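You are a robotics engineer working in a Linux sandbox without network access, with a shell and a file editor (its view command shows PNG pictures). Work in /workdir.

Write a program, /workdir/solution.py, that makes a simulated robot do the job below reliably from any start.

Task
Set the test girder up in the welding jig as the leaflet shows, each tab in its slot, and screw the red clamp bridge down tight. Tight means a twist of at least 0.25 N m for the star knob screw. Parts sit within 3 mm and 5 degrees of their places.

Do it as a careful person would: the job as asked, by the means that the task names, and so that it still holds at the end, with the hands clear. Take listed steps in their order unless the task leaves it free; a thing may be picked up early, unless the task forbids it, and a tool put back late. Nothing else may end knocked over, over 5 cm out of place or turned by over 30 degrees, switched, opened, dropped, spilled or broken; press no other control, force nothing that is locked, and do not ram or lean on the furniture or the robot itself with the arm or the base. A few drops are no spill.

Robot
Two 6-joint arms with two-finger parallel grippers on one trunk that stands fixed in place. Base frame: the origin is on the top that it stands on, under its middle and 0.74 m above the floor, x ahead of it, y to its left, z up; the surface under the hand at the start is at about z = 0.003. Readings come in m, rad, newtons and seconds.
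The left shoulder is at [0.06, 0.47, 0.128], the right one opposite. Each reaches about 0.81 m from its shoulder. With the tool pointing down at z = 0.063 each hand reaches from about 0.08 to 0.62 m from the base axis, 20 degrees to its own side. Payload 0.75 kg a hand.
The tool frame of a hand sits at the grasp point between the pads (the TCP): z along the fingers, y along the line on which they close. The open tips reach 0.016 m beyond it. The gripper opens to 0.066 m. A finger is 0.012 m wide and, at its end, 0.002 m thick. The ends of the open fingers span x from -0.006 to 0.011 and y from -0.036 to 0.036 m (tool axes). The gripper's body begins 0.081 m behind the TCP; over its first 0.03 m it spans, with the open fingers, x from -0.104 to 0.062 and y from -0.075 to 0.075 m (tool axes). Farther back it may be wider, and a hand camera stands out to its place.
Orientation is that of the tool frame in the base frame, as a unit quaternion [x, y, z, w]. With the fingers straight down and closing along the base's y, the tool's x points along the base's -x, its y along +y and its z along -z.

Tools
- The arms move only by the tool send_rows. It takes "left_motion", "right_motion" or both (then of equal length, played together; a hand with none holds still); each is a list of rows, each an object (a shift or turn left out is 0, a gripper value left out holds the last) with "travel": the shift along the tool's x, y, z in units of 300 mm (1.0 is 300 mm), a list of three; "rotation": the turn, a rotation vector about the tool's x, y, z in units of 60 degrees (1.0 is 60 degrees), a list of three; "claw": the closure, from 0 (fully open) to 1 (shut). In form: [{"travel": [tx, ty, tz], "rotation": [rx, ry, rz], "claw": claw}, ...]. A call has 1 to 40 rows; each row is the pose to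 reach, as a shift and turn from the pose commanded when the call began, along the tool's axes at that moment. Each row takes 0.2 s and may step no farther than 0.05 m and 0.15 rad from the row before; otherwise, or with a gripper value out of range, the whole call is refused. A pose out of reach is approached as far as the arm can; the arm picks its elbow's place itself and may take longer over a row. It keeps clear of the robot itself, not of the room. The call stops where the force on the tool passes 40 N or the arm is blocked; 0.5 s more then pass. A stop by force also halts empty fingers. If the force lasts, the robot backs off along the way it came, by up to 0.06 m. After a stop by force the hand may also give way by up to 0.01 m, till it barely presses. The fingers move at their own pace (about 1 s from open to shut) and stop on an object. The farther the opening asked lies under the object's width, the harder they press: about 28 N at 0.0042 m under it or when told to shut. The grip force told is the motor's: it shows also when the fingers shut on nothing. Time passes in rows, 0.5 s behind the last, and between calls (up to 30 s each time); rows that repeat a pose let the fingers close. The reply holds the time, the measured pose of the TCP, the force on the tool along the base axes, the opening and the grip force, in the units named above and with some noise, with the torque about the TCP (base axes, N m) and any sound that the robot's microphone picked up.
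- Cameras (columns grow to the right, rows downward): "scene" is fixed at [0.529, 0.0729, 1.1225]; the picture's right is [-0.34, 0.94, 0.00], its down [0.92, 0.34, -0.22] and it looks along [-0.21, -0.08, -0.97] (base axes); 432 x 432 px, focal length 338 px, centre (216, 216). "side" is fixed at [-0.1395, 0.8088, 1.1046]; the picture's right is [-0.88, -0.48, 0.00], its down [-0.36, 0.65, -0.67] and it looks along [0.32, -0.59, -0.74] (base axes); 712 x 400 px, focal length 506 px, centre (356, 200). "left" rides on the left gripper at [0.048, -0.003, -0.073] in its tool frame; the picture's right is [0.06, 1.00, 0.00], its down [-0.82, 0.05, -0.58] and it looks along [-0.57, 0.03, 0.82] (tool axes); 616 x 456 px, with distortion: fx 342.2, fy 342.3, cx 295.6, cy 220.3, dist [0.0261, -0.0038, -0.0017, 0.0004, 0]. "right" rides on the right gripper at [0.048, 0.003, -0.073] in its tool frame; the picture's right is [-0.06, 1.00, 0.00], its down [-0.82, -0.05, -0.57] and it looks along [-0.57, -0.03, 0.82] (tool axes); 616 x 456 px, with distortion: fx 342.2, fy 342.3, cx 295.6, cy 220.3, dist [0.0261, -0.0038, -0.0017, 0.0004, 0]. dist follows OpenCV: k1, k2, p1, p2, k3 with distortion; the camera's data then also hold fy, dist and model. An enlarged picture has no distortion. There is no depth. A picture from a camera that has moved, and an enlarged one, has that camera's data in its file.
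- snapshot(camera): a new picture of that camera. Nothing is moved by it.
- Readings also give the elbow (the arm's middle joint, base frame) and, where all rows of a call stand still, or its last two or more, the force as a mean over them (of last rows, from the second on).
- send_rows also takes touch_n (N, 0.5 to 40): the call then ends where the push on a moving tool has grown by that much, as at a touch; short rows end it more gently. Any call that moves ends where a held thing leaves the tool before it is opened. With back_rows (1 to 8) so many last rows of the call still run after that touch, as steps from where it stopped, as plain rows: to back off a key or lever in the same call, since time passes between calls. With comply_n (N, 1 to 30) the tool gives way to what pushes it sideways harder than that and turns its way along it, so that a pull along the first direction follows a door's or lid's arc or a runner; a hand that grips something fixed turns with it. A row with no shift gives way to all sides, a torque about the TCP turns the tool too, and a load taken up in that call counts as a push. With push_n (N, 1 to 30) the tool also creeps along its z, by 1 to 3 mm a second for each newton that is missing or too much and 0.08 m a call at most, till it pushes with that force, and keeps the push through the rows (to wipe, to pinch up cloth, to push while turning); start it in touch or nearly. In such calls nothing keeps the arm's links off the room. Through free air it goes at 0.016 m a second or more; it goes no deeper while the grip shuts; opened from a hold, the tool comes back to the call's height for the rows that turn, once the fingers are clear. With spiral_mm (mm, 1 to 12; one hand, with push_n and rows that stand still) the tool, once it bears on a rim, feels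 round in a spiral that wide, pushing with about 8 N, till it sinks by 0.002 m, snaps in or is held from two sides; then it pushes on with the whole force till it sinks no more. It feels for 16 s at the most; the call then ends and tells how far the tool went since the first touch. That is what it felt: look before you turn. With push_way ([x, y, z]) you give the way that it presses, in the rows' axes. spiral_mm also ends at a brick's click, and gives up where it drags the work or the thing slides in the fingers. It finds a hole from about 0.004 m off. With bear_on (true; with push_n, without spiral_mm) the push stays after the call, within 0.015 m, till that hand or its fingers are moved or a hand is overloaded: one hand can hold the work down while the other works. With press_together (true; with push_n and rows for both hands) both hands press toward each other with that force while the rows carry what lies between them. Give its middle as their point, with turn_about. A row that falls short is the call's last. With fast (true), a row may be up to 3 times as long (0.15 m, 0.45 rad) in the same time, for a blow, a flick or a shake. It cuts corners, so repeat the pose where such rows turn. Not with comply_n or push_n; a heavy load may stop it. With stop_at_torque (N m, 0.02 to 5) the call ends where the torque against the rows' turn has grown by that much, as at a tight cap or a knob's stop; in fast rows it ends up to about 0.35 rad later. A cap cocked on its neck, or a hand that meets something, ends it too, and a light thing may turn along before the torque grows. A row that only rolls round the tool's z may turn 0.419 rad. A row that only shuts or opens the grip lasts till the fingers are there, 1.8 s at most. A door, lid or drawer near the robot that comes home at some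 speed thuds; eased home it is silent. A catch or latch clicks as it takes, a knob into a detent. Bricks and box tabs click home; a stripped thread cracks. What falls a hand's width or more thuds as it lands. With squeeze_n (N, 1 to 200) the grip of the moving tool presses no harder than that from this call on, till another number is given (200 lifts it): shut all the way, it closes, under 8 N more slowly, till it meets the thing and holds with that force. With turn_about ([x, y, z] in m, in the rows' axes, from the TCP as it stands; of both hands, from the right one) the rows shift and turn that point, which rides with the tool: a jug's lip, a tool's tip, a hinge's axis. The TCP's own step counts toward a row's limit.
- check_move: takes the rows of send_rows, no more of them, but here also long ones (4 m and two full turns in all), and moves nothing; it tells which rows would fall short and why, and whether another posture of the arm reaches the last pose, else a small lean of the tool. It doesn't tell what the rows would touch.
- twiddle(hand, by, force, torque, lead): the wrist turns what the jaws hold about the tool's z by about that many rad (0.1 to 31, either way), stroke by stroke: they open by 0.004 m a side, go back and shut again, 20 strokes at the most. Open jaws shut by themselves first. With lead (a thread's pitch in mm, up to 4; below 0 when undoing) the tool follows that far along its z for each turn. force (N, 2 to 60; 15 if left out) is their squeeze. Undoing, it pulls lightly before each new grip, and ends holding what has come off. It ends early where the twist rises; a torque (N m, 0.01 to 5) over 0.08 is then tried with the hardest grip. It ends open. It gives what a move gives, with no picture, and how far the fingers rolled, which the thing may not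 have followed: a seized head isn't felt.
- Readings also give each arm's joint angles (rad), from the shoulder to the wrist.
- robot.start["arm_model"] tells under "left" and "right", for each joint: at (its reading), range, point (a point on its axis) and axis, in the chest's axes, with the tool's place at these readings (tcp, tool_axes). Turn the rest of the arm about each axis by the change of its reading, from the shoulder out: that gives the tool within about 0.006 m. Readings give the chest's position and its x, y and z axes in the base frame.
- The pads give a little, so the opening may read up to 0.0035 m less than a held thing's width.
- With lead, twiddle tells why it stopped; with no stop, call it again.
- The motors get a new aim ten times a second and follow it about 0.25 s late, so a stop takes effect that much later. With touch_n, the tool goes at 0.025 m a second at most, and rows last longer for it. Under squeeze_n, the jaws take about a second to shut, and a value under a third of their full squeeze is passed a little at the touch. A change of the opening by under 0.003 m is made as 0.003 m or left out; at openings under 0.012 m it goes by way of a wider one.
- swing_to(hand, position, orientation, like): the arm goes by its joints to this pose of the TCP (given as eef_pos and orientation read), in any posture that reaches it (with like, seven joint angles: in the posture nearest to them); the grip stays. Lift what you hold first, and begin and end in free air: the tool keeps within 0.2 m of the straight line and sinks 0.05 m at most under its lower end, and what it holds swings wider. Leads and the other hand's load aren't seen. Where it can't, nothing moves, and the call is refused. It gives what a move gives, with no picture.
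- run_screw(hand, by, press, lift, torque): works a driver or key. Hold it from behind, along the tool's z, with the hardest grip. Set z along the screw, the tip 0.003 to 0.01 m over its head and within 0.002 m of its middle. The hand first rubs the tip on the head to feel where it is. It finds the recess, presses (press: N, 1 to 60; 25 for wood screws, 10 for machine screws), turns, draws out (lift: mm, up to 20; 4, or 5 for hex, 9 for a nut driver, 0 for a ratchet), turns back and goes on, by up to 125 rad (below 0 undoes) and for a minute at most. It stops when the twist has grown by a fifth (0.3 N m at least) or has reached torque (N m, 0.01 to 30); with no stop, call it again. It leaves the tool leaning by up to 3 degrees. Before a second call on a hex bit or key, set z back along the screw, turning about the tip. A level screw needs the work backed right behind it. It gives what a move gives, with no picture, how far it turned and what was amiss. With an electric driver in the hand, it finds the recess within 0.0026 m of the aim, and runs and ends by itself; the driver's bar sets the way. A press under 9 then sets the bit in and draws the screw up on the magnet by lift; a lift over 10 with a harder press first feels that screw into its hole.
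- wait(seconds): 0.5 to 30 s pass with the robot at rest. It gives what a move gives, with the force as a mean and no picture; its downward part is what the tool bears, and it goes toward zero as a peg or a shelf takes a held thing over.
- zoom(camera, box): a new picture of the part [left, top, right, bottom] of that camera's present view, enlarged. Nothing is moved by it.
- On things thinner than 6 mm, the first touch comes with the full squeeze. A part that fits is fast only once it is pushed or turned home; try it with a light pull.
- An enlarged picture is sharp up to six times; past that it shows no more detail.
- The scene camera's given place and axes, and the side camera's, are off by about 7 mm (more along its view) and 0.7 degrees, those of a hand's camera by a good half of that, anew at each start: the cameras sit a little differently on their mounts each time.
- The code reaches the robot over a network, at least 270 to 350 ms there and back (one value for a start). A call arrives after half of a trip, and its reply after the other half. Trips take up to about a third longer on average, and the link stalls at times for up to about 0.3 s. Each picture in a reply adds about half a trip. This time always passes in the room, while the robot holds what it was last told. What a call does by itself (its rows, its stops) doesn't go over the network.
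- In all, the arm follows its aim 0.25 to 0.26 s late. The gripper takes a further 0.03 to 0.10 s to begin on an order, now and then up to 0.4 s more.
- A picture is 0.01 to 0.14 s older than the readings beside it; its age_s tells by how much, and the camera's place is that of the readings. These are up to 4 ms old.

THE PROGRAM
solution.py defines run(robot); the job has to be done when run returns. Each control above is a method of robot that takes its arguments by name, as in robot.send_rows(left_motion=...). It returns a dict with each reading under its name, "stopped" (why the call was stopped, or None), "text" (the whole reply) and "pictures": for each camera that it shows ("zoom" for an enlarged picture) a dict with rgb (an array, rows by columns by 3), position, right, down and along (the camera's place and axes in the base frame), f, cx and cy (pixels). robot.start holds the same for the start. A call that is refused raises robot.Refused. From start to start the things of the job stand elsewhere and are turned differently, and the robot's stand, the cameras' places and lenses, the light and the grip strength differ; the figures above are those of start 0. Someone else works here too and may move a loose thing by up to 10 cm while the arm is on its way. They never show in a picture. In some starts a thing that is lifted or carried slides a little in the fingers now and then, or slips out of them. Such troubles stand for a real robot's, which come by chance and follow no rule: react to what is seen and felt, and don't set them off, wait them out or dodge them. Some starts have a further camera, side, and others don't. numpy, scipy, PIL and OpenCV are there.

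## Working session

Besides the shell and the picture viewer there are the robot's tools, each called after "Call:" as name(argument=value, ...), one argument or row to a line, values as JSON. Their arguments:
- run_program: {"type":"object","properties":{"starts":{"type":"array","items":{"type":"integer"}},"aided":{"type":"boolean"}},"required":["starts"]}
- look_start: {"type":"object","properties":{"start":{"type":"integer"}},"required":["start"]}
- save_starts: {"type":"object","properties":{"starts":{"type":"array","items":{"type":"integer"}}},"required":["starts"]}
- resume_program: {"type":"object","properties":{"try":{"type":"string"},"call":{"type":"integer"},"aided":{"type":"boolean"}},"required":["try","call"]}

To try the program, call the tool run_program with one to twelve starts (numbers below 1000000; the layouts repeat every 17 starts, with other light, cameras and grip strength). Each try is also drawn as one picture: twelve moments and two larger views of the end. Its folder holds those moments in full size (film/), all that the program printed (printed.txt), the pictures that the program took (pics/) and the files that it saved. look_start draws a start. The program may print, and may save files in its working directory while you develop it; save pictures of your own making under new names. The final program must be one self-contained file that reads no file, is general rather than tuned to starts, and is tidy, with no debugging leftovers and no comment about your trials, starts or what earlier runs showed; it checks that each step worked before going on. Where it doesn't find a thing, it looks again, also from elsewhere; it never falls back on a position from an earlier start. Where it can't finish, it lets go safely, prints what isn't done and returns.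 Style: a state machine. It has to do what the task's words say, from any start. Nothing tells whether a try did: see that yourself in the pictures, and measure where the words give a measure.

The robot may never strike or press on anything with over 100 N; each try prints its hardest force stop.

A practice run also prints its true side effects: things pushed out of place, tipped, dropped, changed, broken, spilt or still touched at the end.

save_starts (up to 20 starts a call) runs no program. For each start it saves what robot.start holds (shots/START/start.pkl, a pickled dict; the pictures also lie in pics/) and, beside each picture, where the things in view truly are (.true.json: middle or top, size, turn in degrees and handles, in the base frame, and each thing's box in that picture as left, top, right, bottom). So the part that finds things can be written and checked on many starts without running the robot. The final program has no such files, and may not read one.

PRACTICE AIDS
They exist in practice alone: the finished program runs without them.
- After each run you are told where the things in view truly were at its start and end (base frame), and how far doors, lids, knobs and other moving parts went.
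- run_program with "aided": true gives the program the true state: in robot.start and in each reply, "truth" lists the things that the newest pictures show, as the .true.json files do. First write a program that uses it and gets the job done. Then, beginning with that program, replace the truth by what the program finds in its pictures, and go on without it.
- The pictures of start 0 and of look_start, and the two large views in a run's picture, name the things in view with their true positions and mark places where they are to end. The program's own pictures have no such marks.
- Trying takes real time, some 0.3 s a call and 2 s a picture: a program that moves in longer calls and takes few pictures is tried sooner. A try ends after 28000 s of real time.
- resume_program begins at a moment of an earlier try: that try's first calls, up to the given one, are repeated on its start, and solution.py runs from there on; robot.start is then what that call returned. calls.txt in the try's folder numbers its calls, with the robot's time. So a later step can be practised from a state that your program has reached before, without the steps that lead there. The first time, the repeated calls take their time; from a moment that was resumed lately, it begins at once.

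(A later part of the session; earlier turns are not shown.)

View /workdir/dev/m1.png

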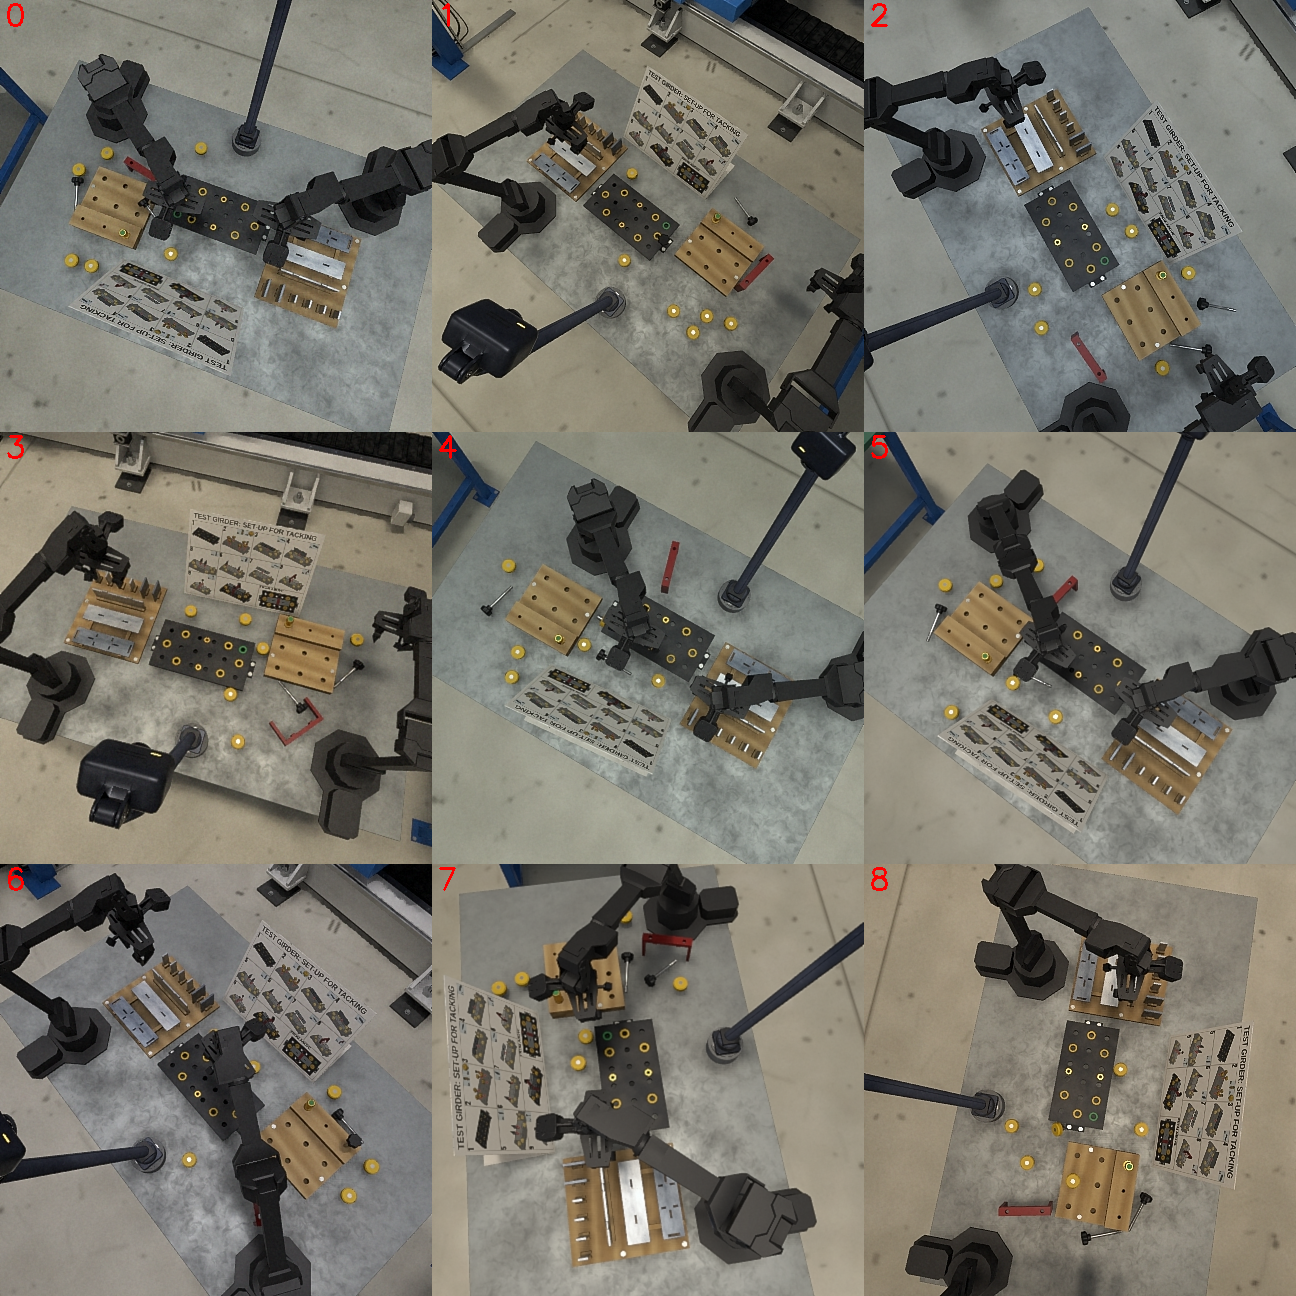

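View /workdir/dev/m2.png

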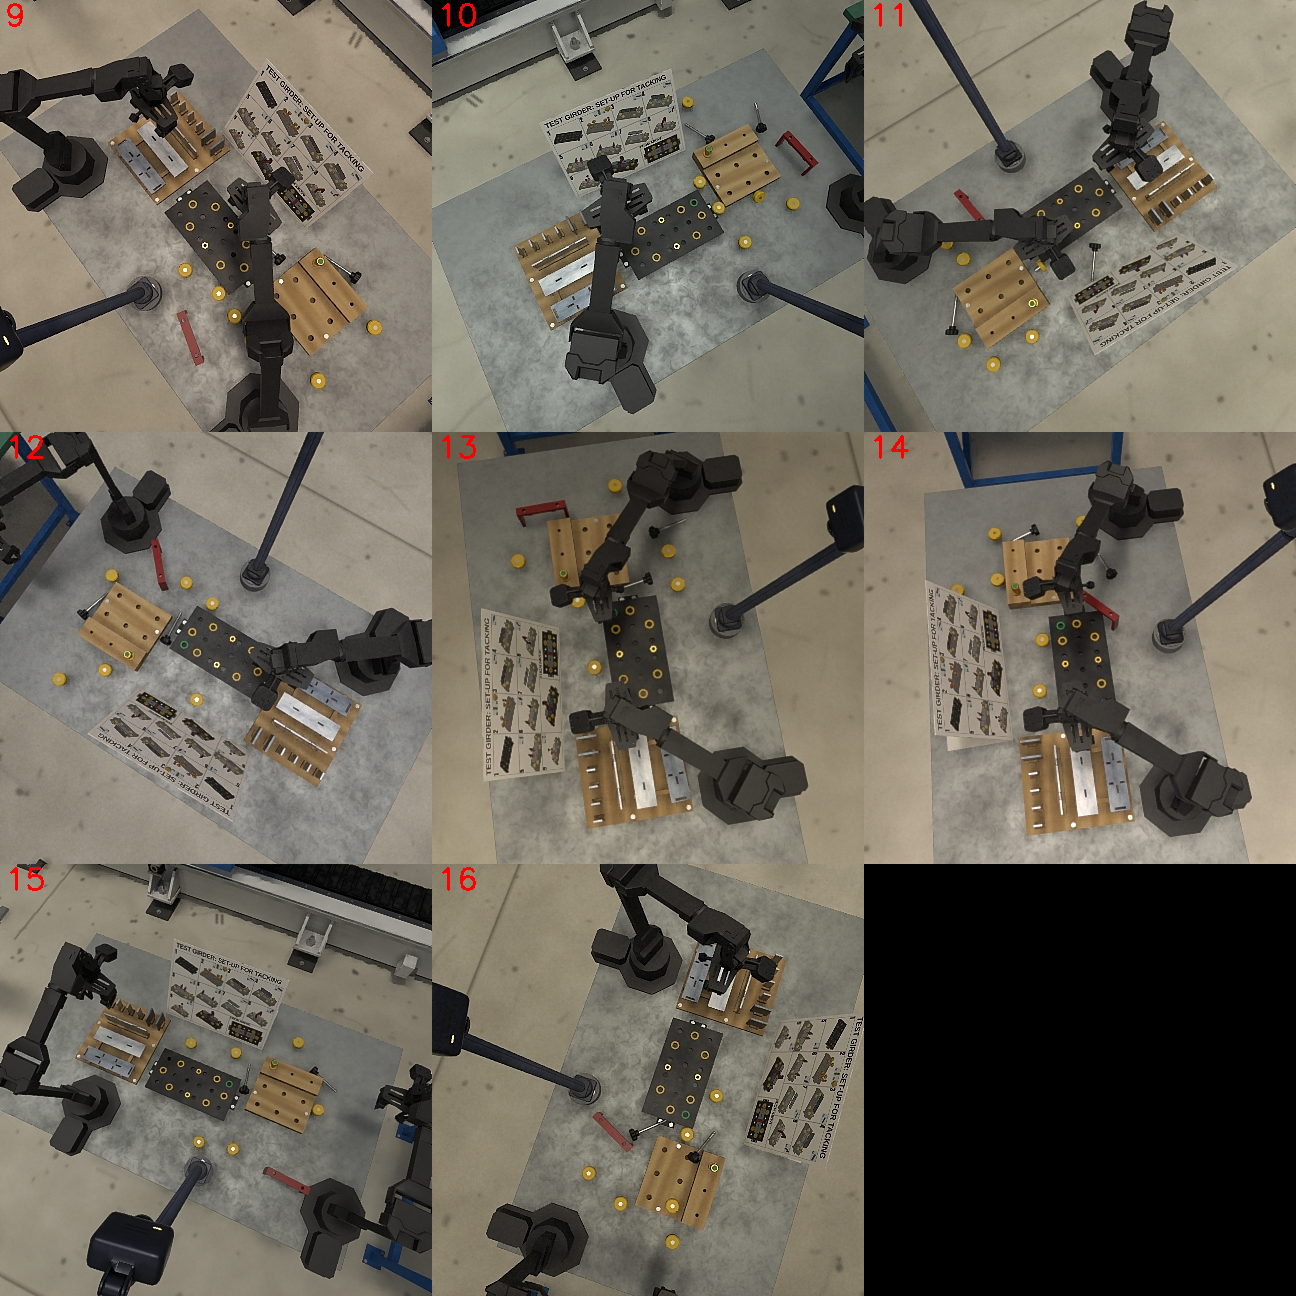

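```bash
cd /workdir; python3 -c "
import json,glob
for s in range(17):
    seen={}
    for f in glob.glob(f'shots/{s}/pics/*.true.json'):
        d=json.load(open(f))
        for t in d['things']:
            t=dict(t); t.pop('box',None)
            seen[(t['name'],tuple(t.get('centre',[])))]=t
    print('---',s)
    for k in sorted(seen):
        t=seen[k]
        if t['name'] in ('narrow stiffener','girder end plate','bright top flange','long web plate'): continue
        print('  ',*t.values())
" | head -200
```

```text
--- 0
   brass earth stud [0.452, -0.249, 0.058] [0.026, 0.026, 0.064] -90.0 0 [0.026, 0.09]
   dark bottom flange [0.226, 0.335, 0.023] [0.206, 0.056, 0.006] -90.0 0 [0.02, 0.026]
   yellow stop disc [0.084, -0.136, 0.017] [0.043, 0.043, 0.034] 58.0 0 [0.0, 0.034]
   yellow stop disc [0.214, -0.43, 0.017] [0.043, 0.043, 0.034] -158.0 0 [0.0, 0.034]
   yellow stop disc [0.302, -0.494, 0.017] [0.043, 0.043, 0.034] 121.0 0 [0.0, 0.034]
   yellow stop disc [0.456, -0.096, 0.017] [0.043, 0.043, 0.034] 162.0 0 [0.0, 0.034]
   yellow stop disc [0.58, -0.317, 0.017] [0.043, 0.043, 0.034] 161.0 0 [0.0, 0.034]
   yellow stop disc [0.586, -0.384, 0.017] [0.043, 0.043, 0.034] -176.0 0 [0.0, 0.034]
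--- 1
   brass earth stud [0.452, -0.099, 0.058] [0.026, 0.026, 0.064] -90.0 0 [0.026, 0.09]
   dark bottom flange [0.226, 0.485, 0.023] [0.206, 0.056, 0.006] -90.0 0 [0.02, 0.026]
   yellow stop disc [0.102, -0.268, 0.017] [0.043, 0.043, 0.034] 12.0 0 [0.0, 0.034]
   yellow stop disc [0.113, -0.178, 0.017] [0.043, 0.043, 0.034] 92.0 0 [0.0, 0.034]
   yellow stop disc [0.137, 0.057, 0.017] [0.043, 0.043, 0.034] -103.0 0 [0.0, 0.034]
   yellow stop disc [0.171, -0.272, 0.017] [0.043, 0.043, 0.034] 100.0 0 [0.0, 0.034]
   yellow stop disc [0.202, -0.346, 0.017] [0.043, 0.043, 0.034] 136.0 0 [0.0, 0.034]
   yellow stop disc [0.408, 0.256, 0.017] [0.043, 0.043, 0.034] -24.0 0 [0.0, 0.034]
--- 2
   brass earth stud [0.452, -0.199, 0.058] [0.026, 0.026, 0.064] -90.0 0 [0.026, 0.09]
   dark bottom flange [0.226, 0.385, 0.023] [0.206, 0.056, 0.006] -90.0 0 [0.02, 0.026]
   yellow stop disc [0.057, -0.154, 0.017] [0.043, 0.043, 0.034] -110.0 0 [0.0, 0.034]
   yellow stop disc [0.095, -0.043, 0.017] [0.043, 0.043, 0.034] -69.0 0 [0.0, 0.034]
   yellow stop disc [0.316, -0.439, 0.017] [0.043, 0.043, 0.034] -130.0 0 [0.0, 0.034]
   yellow stop disc [0.434, 0.054, 0.017] [0.043, 0.043, 0.034] 115.0 0 [0.0, 0.034]
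   yellow stop disc [0.451, -0.038, 0.017] [0.043, 0.043, 0.034] -2.0 0 [0.0, 0.034]
   yellow stop disc [0.538, -0.239, 0.017] [0.043, 0.043, 0.034] -77.0 0 [0.0, 0.034]
--- 3
   brass earth stud [0.452, -0.199, 0.058] [0.026, 0.026, 0.064] -90.0 0 [0.026, 0.09]
   dark bottom flange [0.226, 0.385, 0.023] [0.206, 0.056, 0.006] -90.0 0 [0.02, 0.026]
   yellow stop disc [0.035, -0.136, 0.017] [0.043, 0.043, 0.034] -95.0 0 [0.0, 0.034]
   yellow stop disc [0.17, -0.075, 0.017] [0.043, 0.043, 0.034] 42.0 0 [0.0, 0.034]
   yellow stop disc [0.352, -0.138, 0.017] [0.043, 0.043, 0.034] -109.0 0 [0.0, 0.034]
   yellow stop disc [0.417, 0.135, 0.017] [0.043, 0.043, 0.034] 50.0 0 [0.0, 0.034]
   yellow stop disc [0.44, -0.055, 0.017] [0.043, 0.043, 0.034] -67.0 0 [0.0, 0.034]
   yellow stop disc [0.471, -0.437, 0.017] [0.043, 0.043, 0.034] 117.0 0 [0.0, 0.034]
--- 4
   brass earth stud [0.402, -0.399, 0.058] [0.026, 0.026, 0.064] -90.0 0 [0.026, 0.09]
   dark bottom flange [0.176, 0.185, 0.023] [0.206, 0.056, 0.006] -90.0 0 [0.02, 0.026]
   yellow stop disc [0.276, -0.328, 0.021] [0.043, 0.043, 0.034] 1.0 90 [-0.004, 0.046]
   yellow stop disc [0.277, -0.678, 0.017] [0.043, 0.043, 0.034] 4.0 0 [0.0, 0.034]
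   yellow stop disc [0.357, -0.074, 0.017] [0.043, 0.043, 0.034] -39.0 0 [0.0, 0.034]
   yellow stop disc [0.375, -0.333, 0.017] [0.043, 0.043, 0.034] -15.0 0 [0.0, 0.034]
   yellow stop disc [0.5, -0.501, 0.017] [0.043, 0.043, 0.034] 94.0 0 [0.0, 0.034]
   yellow stop disc [0.576, -0.476, 0.017] [0.043, 0.043, 0.034] 173.0 0 [0.0, 0.034]
--- 5
   brass earth stud [0.452, -0.199, 0.058] [0.026, 0.026, 0.064] -90.0 0 [0.026, 0.09]
   dark bottom flange [0.226, 0.385, 0.023] [0.206, 0.056, 0.006] -90.0 0 [0.02, 0.026]
   yellow stop disc [0.113, -0.267, 0.017] [0.043, 0.043, 0.034] -76.0 0 [0.0, 0.034]
   yellow stop disc [0.234, -0.342, 0.017] [0.043, 0.043, 0.034] -66.0 0 [0.0, 0.034]
   yellow stop disc [0.34, -0.465, 0.017] [0.043, 0.043, 0.034] -14.0 0 [0.0, 0.034]
   yellow stop disc [0.464, -0.097, 0.017] [0.043, 0.043, 0.034] 97.0 0 [0.0, 0.034]
   yellow stop disc [0.471, 0.069, 0.017] [0.043, 0.043, 0.034] 2.0 0 [0.0, 0.034]
   yellow stop disc [0.641, -0.192, 0.017] [0.043, 0.043, 0.034] 68.0 0 [0.0, 0.034]
--- 6
   brass earth stud [0.452, -0.199, 0.058] [0.026, 0.026, 0.064] -90.0 0 [0.026, 0.09]
   dark bottom flange [0.226, 0.385, 0.023] [0.206, 0.056, 0.006] -90.0 0 [0.02, 0.026]
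   yellow stop disc [0.083, -0.088, 0.017] [0.043, 0.043, 0.034] 37.0 0 [0.0, 0.034]
   yellow stop disc [0.363, -0.457, 0.017] [0.043, 0.043, 0.034] -158.0 0 [0.0, 0.034]
   yellow stop disc [0.398, 0.17, 0.017] [0.043, 0.043, 0.034] 80.0 0 [0.0, 0.034]
   yellow stop disc [0.42, 0.005, 0.017] [0.043, 0.043, 0.034] 1.0 0 [0.0, 0.034]
   yellow stop disc [0.473, -0.444, 0.017] [0.043, 0.043, 0.034] 130.0 0 [0.0, 0.034]
   yellow stop disc [0.555, -0.218, 0.017] [0.043, 0.043, 0.034] -143.0 0 [0.0, 0.034]
--- 7
   brass earth stud [0.452, -0.199, 0.058] [0.026, 0.026, 0.064] -90.0 0 [0.026, 0.09]
   dark bottom flange [0.226, 0.385, 0.023] [0.206, 0.056, 0.006] -90.0 0 [0.02, 0.026]
   yellow stop disc [0.092, -0.21, 0.017] [0.043, 0.043, 0.034] 105.0 0 [0.0, 0.034]
   yellow stop disc [0.224, -0.467, 0.017] [0.043, 0.043, 0.034] -23.0 0 [0.0, 0.034]
   yellow stop disc [0.39, -0.083, 0.017] [0.043, 0.043, 0.034] -135.0 0 [0.0, 0.034]
   yellow stop disc [0.419, -0.007, 0.017] [0.043, 0.043, 0.034] 177.0 0 [0.0, 0.034]
   yellow stop disc [0.558, -0.293, 0.017] [0.043, 0.043, 0.034] 29.0 0 [0.0, 0.034]
   yellow stop disc [0.628, -0.272, 0.017] [0.043, 0.043, 0.034] 99.0 0 [0.0, 0.034]
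--- 8
   brass earth stud [0.452, -0.099, 0.058] [0.026, 0.026, 0.064] -90.0 0 [0.026, 0.09]
   dark bottom flange [0.226, 0.485, 0.023] [0.206, 0.056, 0.006] -90.0 0 [0.02, 0.026]
   yellow stop disc [0.086, -0.047, 0.017] [0.043, 0.043, 0.034] -140.0 0 [0.0, 0.034]
   yellow stop disc [0.154, -0.147, 0.017] [0.043, 0.043, 0.034] -2.0 0 [0.0, 0.034]
   yellow stop disc [0.231, -0.03, 0.015] [0.043, 0.043, 0.034] 4.0 53 [-0.015, 0.045]
   yellow stop disc [0.3, -0.175, 0.023] [0.043, 0.043, 0.034] -90.0 0 [0.006, 0.04]
   yellow stop disc [0.386, 0.184, 0.017] [0.043, 0.043, 0.034] -9.0 0 [0.0, 0.034]
   yellow stop disc [0.478, 0.012, 0.017] [0.043, 0.043, 0.034] 98.0 0 [0.0, 0.034]
--- 9
   brass earth stud [0.452, -0.249, 0.058] [0.026, 0.026, 0.064] -90.0 0 [0.026, 0.09]
   dark bottom flange [0.226, 0.335, 0.023] [0.206, 0.056, 0.006] -90.0 0 [0.02, 0.026]
   red clamp bridge [0.033, -0.181, 0.043] [0.024, 0.148, 0.085] 163.0 0 [0.0, 0.085]
   yellow stop disc [0.136, -0.021, 0.017] [0.043, 0.043, 0.034] -1.0 0 [0.0, 0.034]
   yellow stop disc [0.167, -0.215, 0.017] [0.043, 0.043, 0.034] -107.0 0 [0.0, 0.034]
   yellow stop disc [0.171, -0.137, 0.017] [0.043, 0.043, 0.034] -76.0 0 [0.0, 0.034]
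   yellow stop disc [0.239, -0.499, 0.017] [0.043, 0.043, 0.034] -103.0 0 [0.0, 0.034]
   yellow stop disc [0.463, -0.494, 0.017] [0.043, 0.043, 0.034] 31.0 0 [0.0, 0.034]
--- 10
   brass earth stud [0.452, -0.099, 0.058] [0.026, 0.026, 0.064] -90.0 0 [0.026, 0.09]
   dark bottom flange [0.226, 0.485, 0.023] [0.206, 0.056, 0.006] -90.0 0 [0.02, 0.026]
   yellow stop disc [0.132, -0.052, 0.017] [0.043, 0.043, 0.034] 75.0 0 [0.0, 0.034]
   yellow stop disc [0.165, -0.264, 0.017] [0.043, 0.043, 0.034] -86.0 0 [0.0, 0.034]
   yellow stop disc [0.249, -0.182, 0.015] [0.043, 0.043, 0.034] 17.0 53 [-0.015, 0.045]
   yellow stop disc [0.273, -0.038, 0.017] [0.043, 0.043, 0.034] 161.0 0 [0.0, 0.034]
   yellow stop disc [0.382, -0.031, 0.017] [0.043, 0.043, 0.034] -168.0 0 [0.0, 0.034]
   yellow stop disc [0.669, -0.154, 0.017] [0.043, 0.043, 0.034] 94.0 0 [0.0, 0.034]
--- 11
   brass earth stud [0.452, -0.199, 0.058] [0.026, 0.026, 0.064] -90.0 0 [0.026, 0.09]
   dark bottom flange [0.227, 0.386, 0.023] [0.206, 0.056, 0.006] -90.0 0 [0.02, 0.026]
   yellow stop disc [0.131, -0.329, 0.017] [0.043, 0.043, 0.034] -97.0 0 [0.0, 0.034]
   yellow stop disc [0.207, -0.312, 0.017] [0.043, 0.043, 0.034] -158.0 0 [0.0, 0.034]
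   yellow stop disc [0.369, -0.127, 0.021] [0.043, 0.043, 0.034] 4.0 90 [-0.004, 0.046]
   yellow stop disc [0.423, -0.437, 0.017] [0.043, 0.043, 0.034] -117.0 0 [0.0, 0.034]
   yellow stop disc [0.53, -0.401, 0.017] [0.043, 0.043, 0.034] -75.0 0 [0.0, 0.034]
   yellow stop disc [0.531, -0.261, 0.017] [0.043, 0.043, 0.034] 172.0 0 [0.0, 0.034]
--- 12
   brass earth stud [0.452, -0.199, 0.058] [0.026, 0.026, 0.064] -90.0 0 [0.026, 0.09]
   dark bottom flange [0.226, 0.385, 0.023] [0.206, 0.056, 0.006] -90.0 0 [0.02, 0.026]
   yellow stop disc [0.145, -0.184, 0.017] [0.043, 0.043, 0.034] 119.0 0 [0.0, 0.034]
   yellow stop disc [0.161, -0.07, 0.017] [0.043, 0.043, 0.034] 31.0 0 [0.0, 0.034]
   yellow stop disc [0.255, -0.411, 0.017] [0.043, 0.043, 0.034] 23.0 0 [0.0, 0.034]
   yellow stop disc [0.457, 0.055, 0.017] [0.043, 0.043, 0.034] 71.0 0 [0.0, 0.034]
   yellow stop disc [0.533, -0.249, 0.017] [0.043, 0.043, 0.034] 167.0 0 [0.0, 0.034]
   yellow stop disc [0.635, -0.358, 0.017] [0.043, 0.043, 0.034] 126.0 0 [0.0, 0.034]
--- 13
   brass earth stud [0.452, -0.199, 0.058] [0.026, 0.026, 0.064] -90.0 0 [0.026, 0.09]
   dark bottom flange [0.225, 0.384, 0.023] [0.206, 0.056, 0.006] -87.0 0 [0.02, 0.026]
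   yellow stop disc [0.124, -0.133, 0.017] [0.043, 0.043, 0.034] -158.0 0 [0.0, 0.034]
   yellow stop disc [0.135, -0.242, 0.017] [0.043, 0.043, 0.034] -160.0 0 [0.0, 0.034]
   yellow stop disc [0.263, -0.48, 0.017] [0.043, 0.043, 0.034] -151.0 0 [0.0, 0.034]
   yellow stop disc [0.405, 0.076, 0.017] [0.043, 0.043, 0.034] -131.0 0 [0.0, 0.034]
   yellow stop disc [0.427, -0.13, 0.017] [0.043, 0.043, 0.034] -58.0 0 [0.0, 0.034]
   yellow stop disc [0.589, -0.281, 0.017] [0.043, 0.043, 0.034] -79.0 0 [0.0, 0.034]
--- 14
   brass earth stud [0.452, -0.199, 0.058] [0.026, 0.026, 0.064] -90.0 0 [0.026, 0.09]
   dark bottom flange [0.226, 0.385, 0.023] [0.206, 0.056, 0.006] -90.0 0 [0.02, 0.026]
   yellow stop disc [0.213, -0.439, 0.017] [0.043, 0.043, 0.034] 121.0 0 [0.0, 0.034]
   yellow stop disc [0.389, -0.036, 0.017] [0.043, 0.043, 0.034] -91.0 0 [0.0, 0.034]
   yellow stop disc [0.414, 0.123, 0.017] [0.043, 0.043, 0.034] -4.0 0 [0.0, 0.034]
   yellow stop disc [0.509, -0.432, 0.017] [0.043, 0.043, 0.034] -86.0 0 [0.0, 0.034]
   yellow stop disc [0.511, -0.261, 0.017] [0.043, 0.043, 0.034] -15.0 0 [0.0, 0.034]
   yellow stop disc [0.643, -0.239, 0.017] [0.043, 0.043, 0.034] 167.0 0 [0.0, 0.034]
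--- 15
   brass earth stud [0.452, -0.099, 0.058] [0.026, 0.026, 0.064] -90.0 0 [0.026, 0.09]
   dark bottom flange [0.226, 0.485, 0.023] [0.206, 0.056, 0.006] -90.0 0 [0.02, 0.026]
   yellow stop disc [0.089, 0.04, 0.017] [0.043, 0.043, 0.034] -105.0 0 [0.0, 0.034]
   yellow stop disc [0.115, -0.079, 0.017] [0.043, 0.043, 0.034] 27.0 0 [0.0, 0.034]
   yellow stop disc [0.369, -0.31, 0.017] [0.043, 0.043, 0.034] 26.0 0 [0.0, 0.034]
   yellow stop disc [0.422, 0.225, 0.017] [0.043, 0.043, 0.034] 154.0 0 [0.0, 0.034]
   yellow stop disc [0.454, 0.05, 0.017] [0.043, 0.043, 0.034] 17.0 0 [0.0, 0.034]
   yellow stop disc [0.591, -0.156, 0.017] [0.043, 0.043, 0.034] -1.0 0 [0.0, 0.034]
--- 16
   brass earth stud [0.452, -0.099, 0.058] [0.026, 0.026, 0.064] -90.0 0 [0.026, 0.09]
   dark bottom flange [0.226, 0.485, 0.023] [0.206, 0.056, 0.006] -90.0 0 [0.02, 0.026]
   yellow stop disc [0.1, -0.241, 0.017] [0.043, 0.043, 0.034] 94.0 0 [0.0, 0.034]
   yellow stop disc [0.223, -0.296, 0.017] [0.043, 0.043, 0.034] -12.0 0 [0.0, 0.034]
   yellow stop disc [0.352, -0.032, 0.017] [0.043, 0.043, 0.034] 85.0 0 [0.0, 0.034]
   yellow stop disc [0.375, -0.251, 0.023] [0.043, 0.043, 0.034] -90.0 0 [0.006, 0.04]
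   yellow stop disc [0.402, 0.112, 0.017] [0.043, 0.043, 0.034] 151.0 0 [0.0, 0.034]
   yellow stop disc [0.409, -0.353, 0.017] [0.043, 0.043, 0.034] 149.0 0 [0.0, 0.034]
```

Call:
look_start(
  start=3,
)

```text
time: 0.0
left_eef_pos: [0.2931, 0.2992, 0.3504]
left_orientation: [0.001, 1.0, 0.003, -0.002]
left_ft_force: [0.3, 0.6, -0.5]
left_torque: [0.03, 0.04, -0.01]
left_gripper_width: 0.0661
left_grasp_force: 0.2
left_joint angles: [0.634, -0.15, 0.0, 1.323, 0.0, 1.977, 0.632]
left_elbow: [0.0712, 0.462, 0.4341]
right_eef_pos: [0.3962, -0.4696, 0.2045]
right_orientation: [-0.002, 1.0, -0.001, -0.005]
right_ft_force: [0.4, 0.7, 0.1]
right_torque: [0.02, 0.0, 0.0]
right_gripper_width: 0.0661
right_grasp_force: 0.2
right_joint angles: [0.002, -0.066, 0.0, 1.728, -0.002, 1.491, -0.003]
right_elbow: [0.099, -0.47, 0.4311]
chest position: [-0.0, -0.0, 0.1278]
chest axes: [[1.0, 0.0, 0.0], [0.0, 1.0, 0.0], [0.0, 0.0, 1.0]]
pictures: runs/002_start3/pics/000_scene.png, runs/002_start3/pics/000_right.png, runs/002_start3/pics/000_left.png, runs/002_start3/pics/000_side.png
```

View /workdir/runs/002_start3/pics/000_side.png

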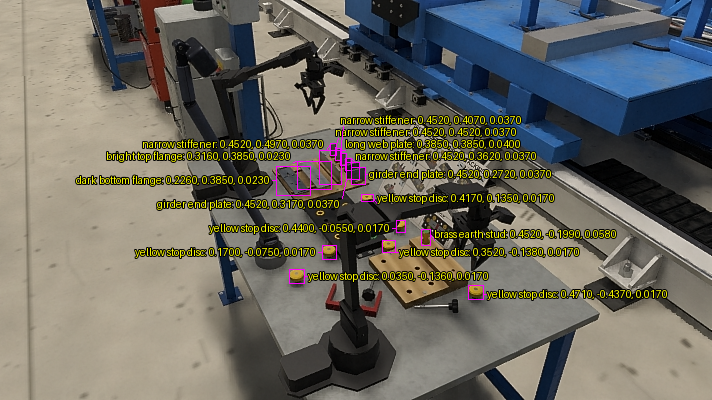

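```bash
cd /workdir; cat > solution.py <<'EOF'
import numpy as np, pickle
def run(robot):
    s=robot.start
    print([k for k in s])
    if 'truth' in s:
        for t in s['truth']: print(t)
    r=robot.zoom(camera='scene',box=[180,70,330,200])
    r=robot.zoom(camera='scene',box=[180,75,255,140])
    r=robot.zoom(camera='scene',box=[250,80,325,145])
    r=robot.zoom(camera='scene',box=[180,125,255,190])
    r=robot.zoom(camera='scene',box=[245,130,320,195])
    r=robot.zoom(camera='scene',box=[145,175,265,270])
    r=robot.zoom(camera='scene',box=[60,135,180,240])
    r=robot.zoom(camera='scene',box=[255,175,375,325])
    print({k:(v if k!='rgb' else v.shape) for k,v in r['pictures']['zoom'].items()})
    print(r['text'])
EOF
```

```text
(no output)
```

Call:
run_program(
  starts=[3],
  aided=true,
)

```text
start 3: the program ran to its end; ended at 4 s after 8 calls; force stops 0; side effects: none; picture: runs/003_start3/film.png
truly, at the start (base frame, m): dark bottom flange middle [0.226, 0.385, 0.023], turned -90.0 degrees; bright top flange middle [0.316, 0.385, 0.023], turned -90.0 degrees; long web plate middle [0.385, 0.385, 0.04], turned -90.0 degrees; narrow stiffener middle [0.452, 0.497, 0.037], turned -90.0 degrees; narrow stiffener middle [0.452, 0.452, 0.037], turned -90.0 degrees; narrow stiffener middle [0.452, 0.407, 0.037], turned -90.0 degrees; narrow stiffener middle [0.452, 0.362, 0.037], turned -90.0 degrees; girder end plate middle [0.452, 0.317, 0.037], turned -90.0 degrees; girder end plate middle [0.452, 0.272, 0.037], turned -90.0 degrees; yellow stop disc middle [0.035, -0.136, 0.017], turned -95.0 degrees; yellow stop disc middle [0.44, -0.055, 0.017], turned -67.0 degrees; yellow stop disc middle [0.352, -0.138, 0.017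], turned -109.0 degrees; yellow stop disc middle [0.417, 0.135, 0.017], turned 50.0 degrees; yellow stop disc middle [0.17, -0.075, 0.017], turned 42.0 degrees; yellow stop disc middle [0.471, -0.437, 0.017], turned 117.0 degrees; brass earth stud middle [0.452, -0.199, 0.058], turned -90.0 degrees
truly, at the end (base frame, m): dark bottom flange middle [0.226, 0.385, 0.023], turned -90.0 degrees; bright top flange middle [0.316, 0.385, 0.023], turned -90.0 degrees; long web plate middle [0.385, 0.385, 0.04], turned -90.0 degrees; narrow stiffener middle [0.452, 0.497, 0.037], turned -90.0 degrees; narrow stiffener middle [0.452, 0.452, 0.037], turned -90.0 degrees; narrow stiffener middle [0.452, 0.407, 0.037], turned -90.0 degrees; narrow stiffener middle [0.452, 0.362, 0.037], turned -90.0 degrees; girder end plate middle [0.452, 0.317, 0.037], turned -90.0 degrees; girder end plate middle [0.452, 0.272, 0.037], turned -90.0 degrees; yellow stop disc middle [0.035, -0.136, 0.017], turned -95.0 degrees; yellow stop disc middle [0.44, -0.055, 0.017], turned -67.0 degrees; yellow stop disc middle [0.352, -0.138, 0.017], turned -109.0 degrees; yellow stop disc middle [0.417, 0.135, 0.017], turned 50.0 degrees; yellow stop disc middle [0.17, -0.075, 0.017], turned 42.0 degrees; yellow stop disc middle [0.471, -0.437, 0.017], turned 117.0 degrees; brass earth stud middle [0.452, -0.199, 0.058], turned -90.0 degrees
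right top flange', 'centre': [0.316, 0.385, 0.023], 'size': [0.206, 0.056, 0.006], 'yaw': -90.0, 'tilt': 0, 'foot_top_z': [0.02, 0.026]}
{'name': 'long web plate', 'centre': [0.385, 0.385, 0.04], 'size': [0.185, 0.005, 0.071], 'yaw': -90.0, 'tilt': 0, 'foot_top_z': [0.005, 0.076]}
{'name': 'narrow stiffener', 'centre': [0.452, 0.497, 0.037], 'size': [0.005, 0.024, 0.065], 'yaw': -90.0, 'tilt': 0, 'foot_top_z': [0.005, 0.069]}
{'name': 'narrow stiffener', 'centre': [0.452, 0.452, 0.037], 'size': [0.005, 0.024, 0.065], 'yaw': -90.0, 'tilt': 0, 'foot_top_z': [0.005, 0.069]}
{'name': 'narrow stiffener', 'centre': [0.452, 0.407, 0.037], 'size': [0.005, 0.024, 0.065], 'yaw': -90.0, 'tilt': 0, 'foot_top_z': [0.005, 0.069]}
{'name': 'narrow stiffener', 'centre': [0.452, 0.362, 0.037], 'size': [0.005, 0.024, 0.065], 'yaw': -90.0, 'tilt': 0, 'foot_top_z': [0.005, 0.069]}
{'name': 'girder end plate', 'centre': [0.452, 0.317, 0.037], 'size': [0.006, 0.056, 0.066], 'yaw': -90.0, 'tilt': 0, 'foot_top_z': [0.005, 0.07]}
{'name': 'girder end plate', 'centre': [0.452, 0.272, 0.037], 'size': [0.006, 0.056, 0.066], 'yaw': -90.0, 'tilt': 0, 'foot_top_z': [0.005, 0.07]}
{'name': 'yellow stop disc', 'centre': [0.035, -0.136, 0.017], 'size': [0.043, 0.043, 0.034], 'yaw': -95.0, 'tilt': 0, 'foot_top_z': [0.0, 0.034]}
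{'name': 'yellow stop disc', 'centre': [0.44, -0.055, 0.017], 'size': [0.043, 0.043, 0.034], 'yaw': -67.0, 'tilt': 0, 'foot_top_z': [0.0, 0.034]}
{'name': 'yellow stop disc', 'centre': [0.352, -0.138, 0.017], 'size': [0.043, 0.043, 0.034], 'yaw': -109.0, 'tilt': 0, 'foot_top_z': [0.0, 0.034]}
{'name': 'yellow stop disc', 'centre': [0.417, 0.135, 0.017], 'size': [0.043, 0.043, 0.034], 'yaw': 50.0, 'tilt': 0, 'foot_top_z': [0.0, 0.034]}
{'name': 'yellow stop disc', 'centre': [0.17, -0.075, 0.017], 'size': [0.043, 0.043, 0.034], 'yaw': 42.0, 'tilt': 0, 'foot_top_z': [0.0, 0.034]}
{'name': 'yellow stop disc', 'centre': [0.471, -0.437, 0.017], 'size': [0.043, 0.043, 0.034], 'yaw': 117.0, 'tilt': 0, 'foot_top_z': [0.0, 0.034]}
{'name': 'brass earth stud', 'centre': [0.452, -0.199, 0.058], 'size': [0.026, 0.026, 0.064], 'yaw': -90.0, 'tilt': 0, 'foot_top_z': [0.026, 0.09]}
{'position': array([-0.1067, -0.1046,  1.1254]), 'right': array([ 0.2785, -0.9604,  0.    ]), 'down': array([-0.8917, -0.2586, -0.3714]), 'along': array([ 0.3567,  0.1034, -0.9285]), 'f': 1018.2, 'cx': -69.1, 'cy': 118.1, 'age_s': 0.061, 'rgb': (432, 432, 3)}
2.88 times; it has an f, cx and cy of its own
```

```bash
cd /workdir; ls runs/003_start3 runs/003_start3/pics; head -c 1500 runs/003_start3/printed.txt; python3 -c "
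import cv2,glob,numpy as np
fs=sorted(glob.glob('runs/003_start3/pics/*zoom*.png'))
ims=[cv2.resize(cv2.imread(f),(640,640),interpolation=cv2.INTER_CUBIC) for f in fs]
cv2.imwrite('dev/a.png',np.vstack([np.hstack(ims[1:3]),np.hstack(ims[3:5])]))
cv2.imwrite('dev/b.png',np.vstack([np.hstack([ims[0],ims[5]]),np.hstack(ims[6:8])]))
"
```

```text
runs/003_start3:
calls.txt
film
film.png
pics
printed.txt
solution.py

runs/003_start3/pics:
000_left.json
000_left.png
000_right.json
000_right.png
000_scene.json
000_scene.png
000_side.json
000_side.png
001_zoom.json
001_zoom.png
002_zoom.json
002_zoom.png
003_zoom.json
003_zoom.png
004_zoom.json
004_zoom.png
005_zoom.json
005_zoom.png
006_zoom.json
006_zoom.png
007_zoom.json
007_zoom.png
008_zoom.json
008_zoom.png
['stopped', 'text', 'time', 'left_eef_pos', 'left_orientation', 'left_ft_force', 'left_torque', 'left_gripper_width', 'left_grasp_force', 'left_joint angles', 'left_elbow', 'right_eef_pos', 'right_orientation', 'right_ft_force', 'right_torque', 'right_gripper_width', 'right_grasp_force', 'right_joint angles', 'right_elbow', 'chest position', 'chest axes', 'truth', 'pictures', 'arm_model']
{'name': 'dark bottom flange', 'centre': [0.226, 0.385, 0.023], 'size': [0.206, 0.056, 0.006], 'yaw': -90.0, 'tilt': 0, 'foot_top_z': [0.02, 0.026]}
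{'name': 'bright top flange', 'centre': [0.316, 0.385, 0.023], 'size': [0.206, 0.056, 0.006], 'yaw': -90.0, 'tilt': 0, 'foot_top_z': [0.02, 0.026]}
{'name': 'long web plate', 'centre': [0.385, 0.385, 0.04], 'size': [0.185, 0.005, 0.071], 'yaw': -90.0, 'tilt': 0, 'foot_top_z': [0.005, 0.076]}
{'name': 'narrow stiffener', 'centre': [0.452, 0.497, 0.037], 'size': [0.005, 0.024, 0.065], 'yaw': -90.0, 'tilt': 0, 'foot_top_z': [0.005, 0.069]}
{'name': 'narrow stiffener', 'centre': [0.452, 0.452, 0.037], 'size': [0.005, 0.024, 0.065], 'yaw': -90.0, 'tilt': 0, 'foot_top_z': [0.005, 0.069]}
{'name': 'narrow stiffener', 'centre': [0.452, 0.407, 0.037], 'size': [0.005, 0.024, 0.065], 'yaw': -90.0, 'tilt': 0, 'foot_top_z': [0.005, 0.069]}
{'name': 'narrow stiffener', 'centre': [0.452, 0.362, 0.037], 'size': [0.005, 0.024, 0.065], 'yaw': -90.0, 'tilt': 0, 'foot_top_z': [0.005, 0.069]}
{'name': 'girder end plate', 'centre': [0.452, 0.317, 0.037], 'size': [0.0
```

View /workdir/dev/a.png

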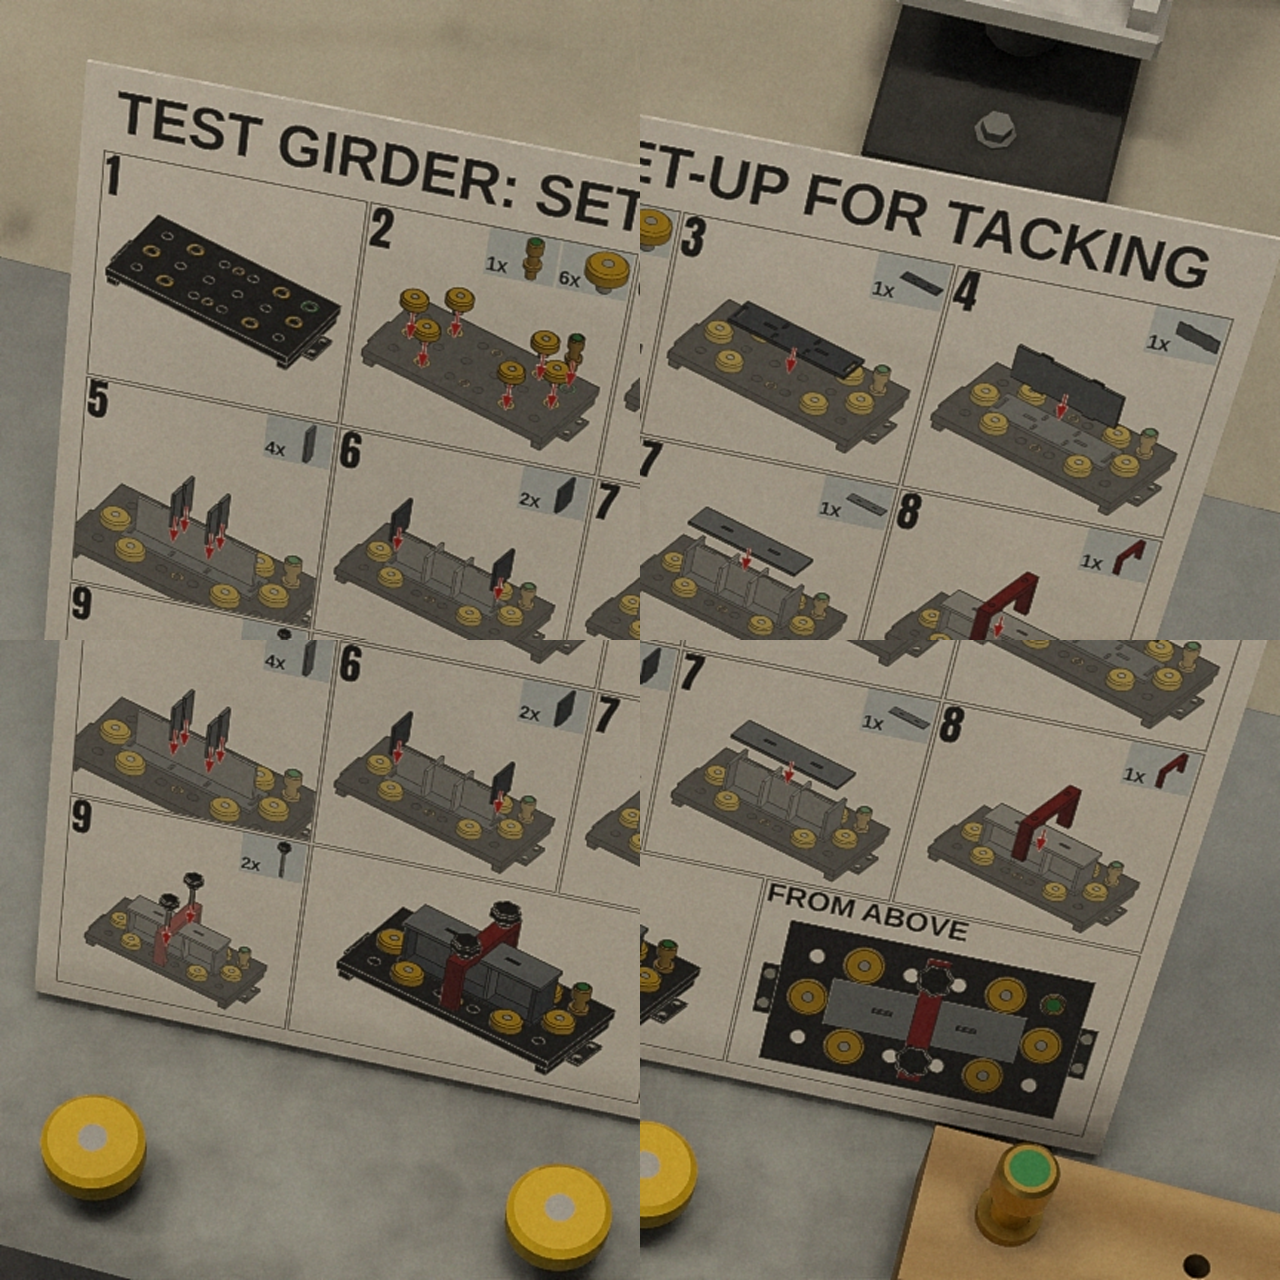

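View /workdir/dev/b.png

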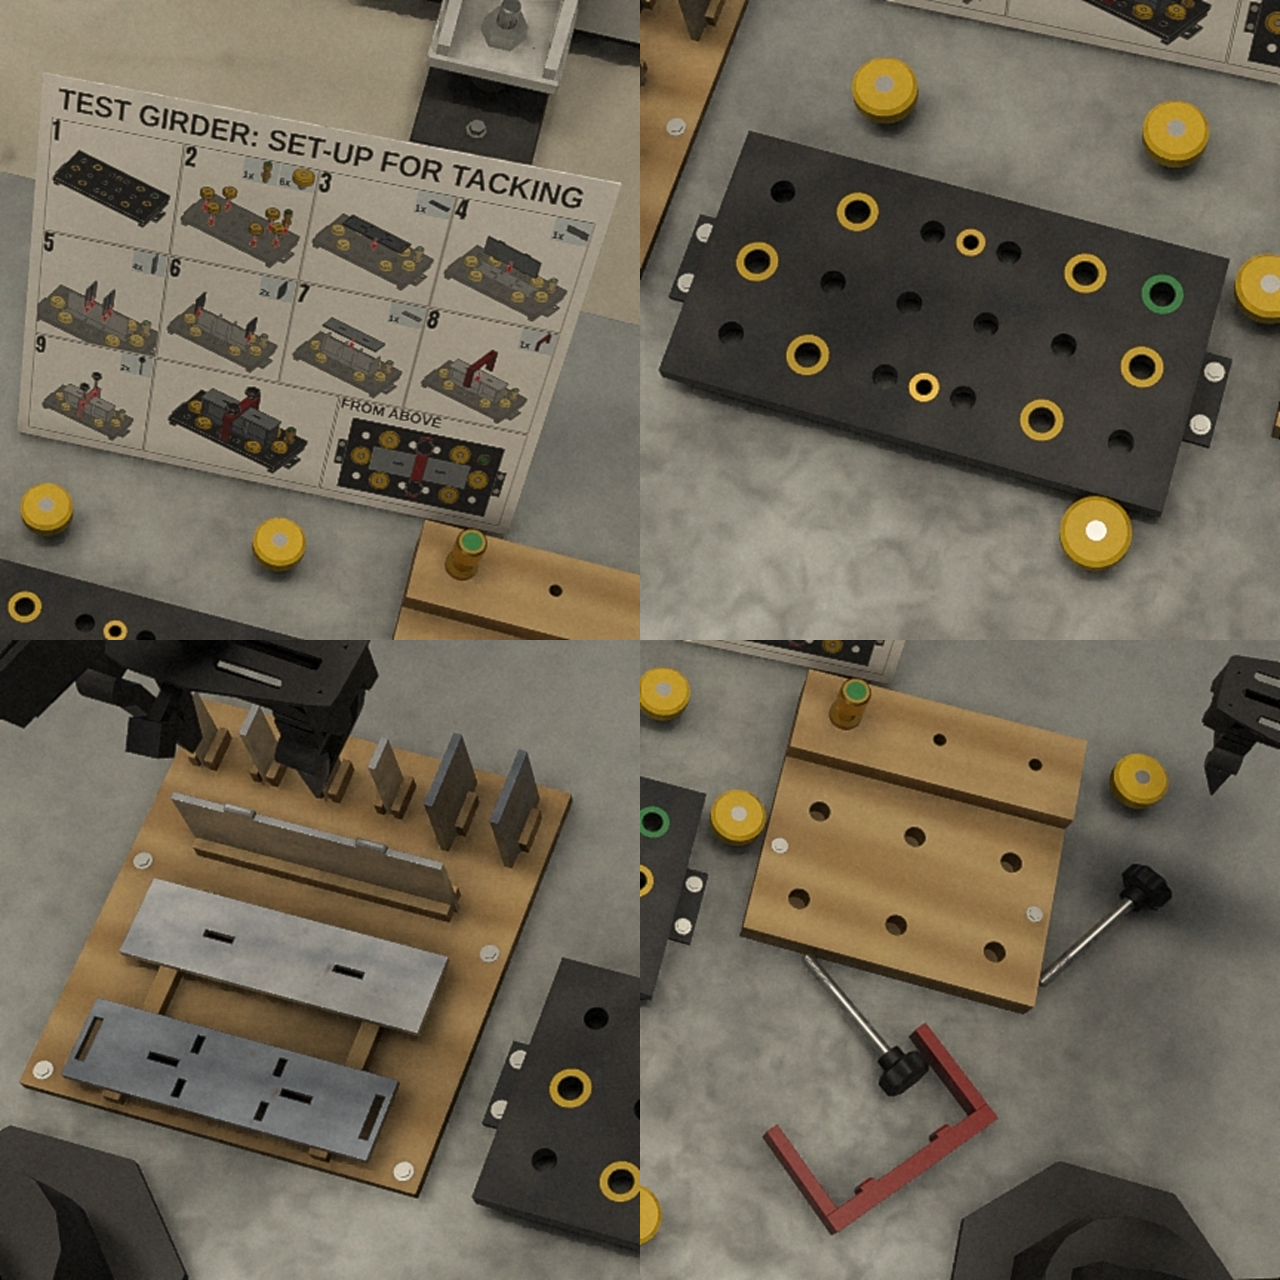

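```bash
cd /workdir; cat > solution.py <<'EOF'
import numpy as np, pickle, time, os, sys
from scipy.spatial.transform import Rotation as Rot
LOG=[]
def pose(r,h):
    return np.array(r[h+'_eef_pos']), Rot.from_quat(r[h+'_orientation']).as_matrix()
DOWN=np.diag([-1.,1,-1])
def ori(yaw=0,pitch=0):
    return Rot.from_euler('z',yaw,degrees=True).as_matrix()@DOWN@Rot.from_euler('y',pitch,degrees=True).as_matrix()
def run(robot):
    print(os.getcwd(), os.listdir('.'), sys.version, os.path.exists('/workdir/dev'))
    cmd={h:pose(robot.start,h) for h in ('left','right')}
    def move(h,p,R,hold=1):
        p0,R0=cmd[h]
        d=R0.T@(np.array(p)-p0); w=Rot.from_matrix(R0.T@R).as_rotvec()
        n=int(max(np.linalg.norm(d)/0.03,np.linalg.norm(w)/0.12))+1
        rows=[dict(travel=list(d*min(i/n,1)/0.3),rotation=list(w*min(i/n,1)/(np.pi/3))) for i in range(1,n+1+hold)]
        t=time.time()
        r=robot.send_rows(**{h+'_motion':rows})
        cmd[h]=(np.array(p),R)
        q,Q=pose(r,h)
        print('move',h,len(rows),'real %.1f'%(time.time()-t),'t',r['time'],'err',np.round((q-p)*1e3,1),np.round(np.degrees(Rot.from_matrix(Q@R.T).as_rotvec()),2),r[h+'_ft_force'],r['stopped'],list(r['pictures']))
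        LOG.append(('move',h,cmd[h],r))
        return r
    def snap(h):
        t=time.time()
        r=robot.snapshot(camera=h); LOG.append(('snap',h,cmd.get(h),r))
        print('snap real %.1f'%(time.time()-t),[x['name'] for x in r.get('truth',[])])
        return r
    r=move('left',[0.29,0.085,0.2],ori()); print(r['text'])
    r=snap('left'); print(r['text'], list(r))
    for p,R in [([0.25,0.085,0.15],ori()),([0.29,0.085,0.15],ori(0,-25)),([0.29,0.15,0.13],ori(-90)),([0.29,0.085,0.1],ori(-45)),
                ([0.22,0.385,0.18],ori()),([0.22,0.385,0.1],ori()),([0.31,0.385,0.12],ori()),([0.4,0.385,0.16],ori()),([0.36,0.29,0.14],ori(0,20)),([0.452,0.55,0.14],ori(-90,10)),([0.36,0.55,0.14],ori(-90,10))]:
        move('left',p,R); snap('left')
    for p,R in [([0.38,-0.3,0.2],ori()),([0.4,-0.2,0.14],ori(0,10)),([0.2,-0.3,0.18],ori(0,-15)),([0.15,-0.2,0.12],ori(60)),([0.36,-0.42,0.1],ori())]:
        move('right',p,R); snap('right')
    pickle.dump(LOG,open('log.pkl','wb'))
EOF
```

```text
(no output)
```

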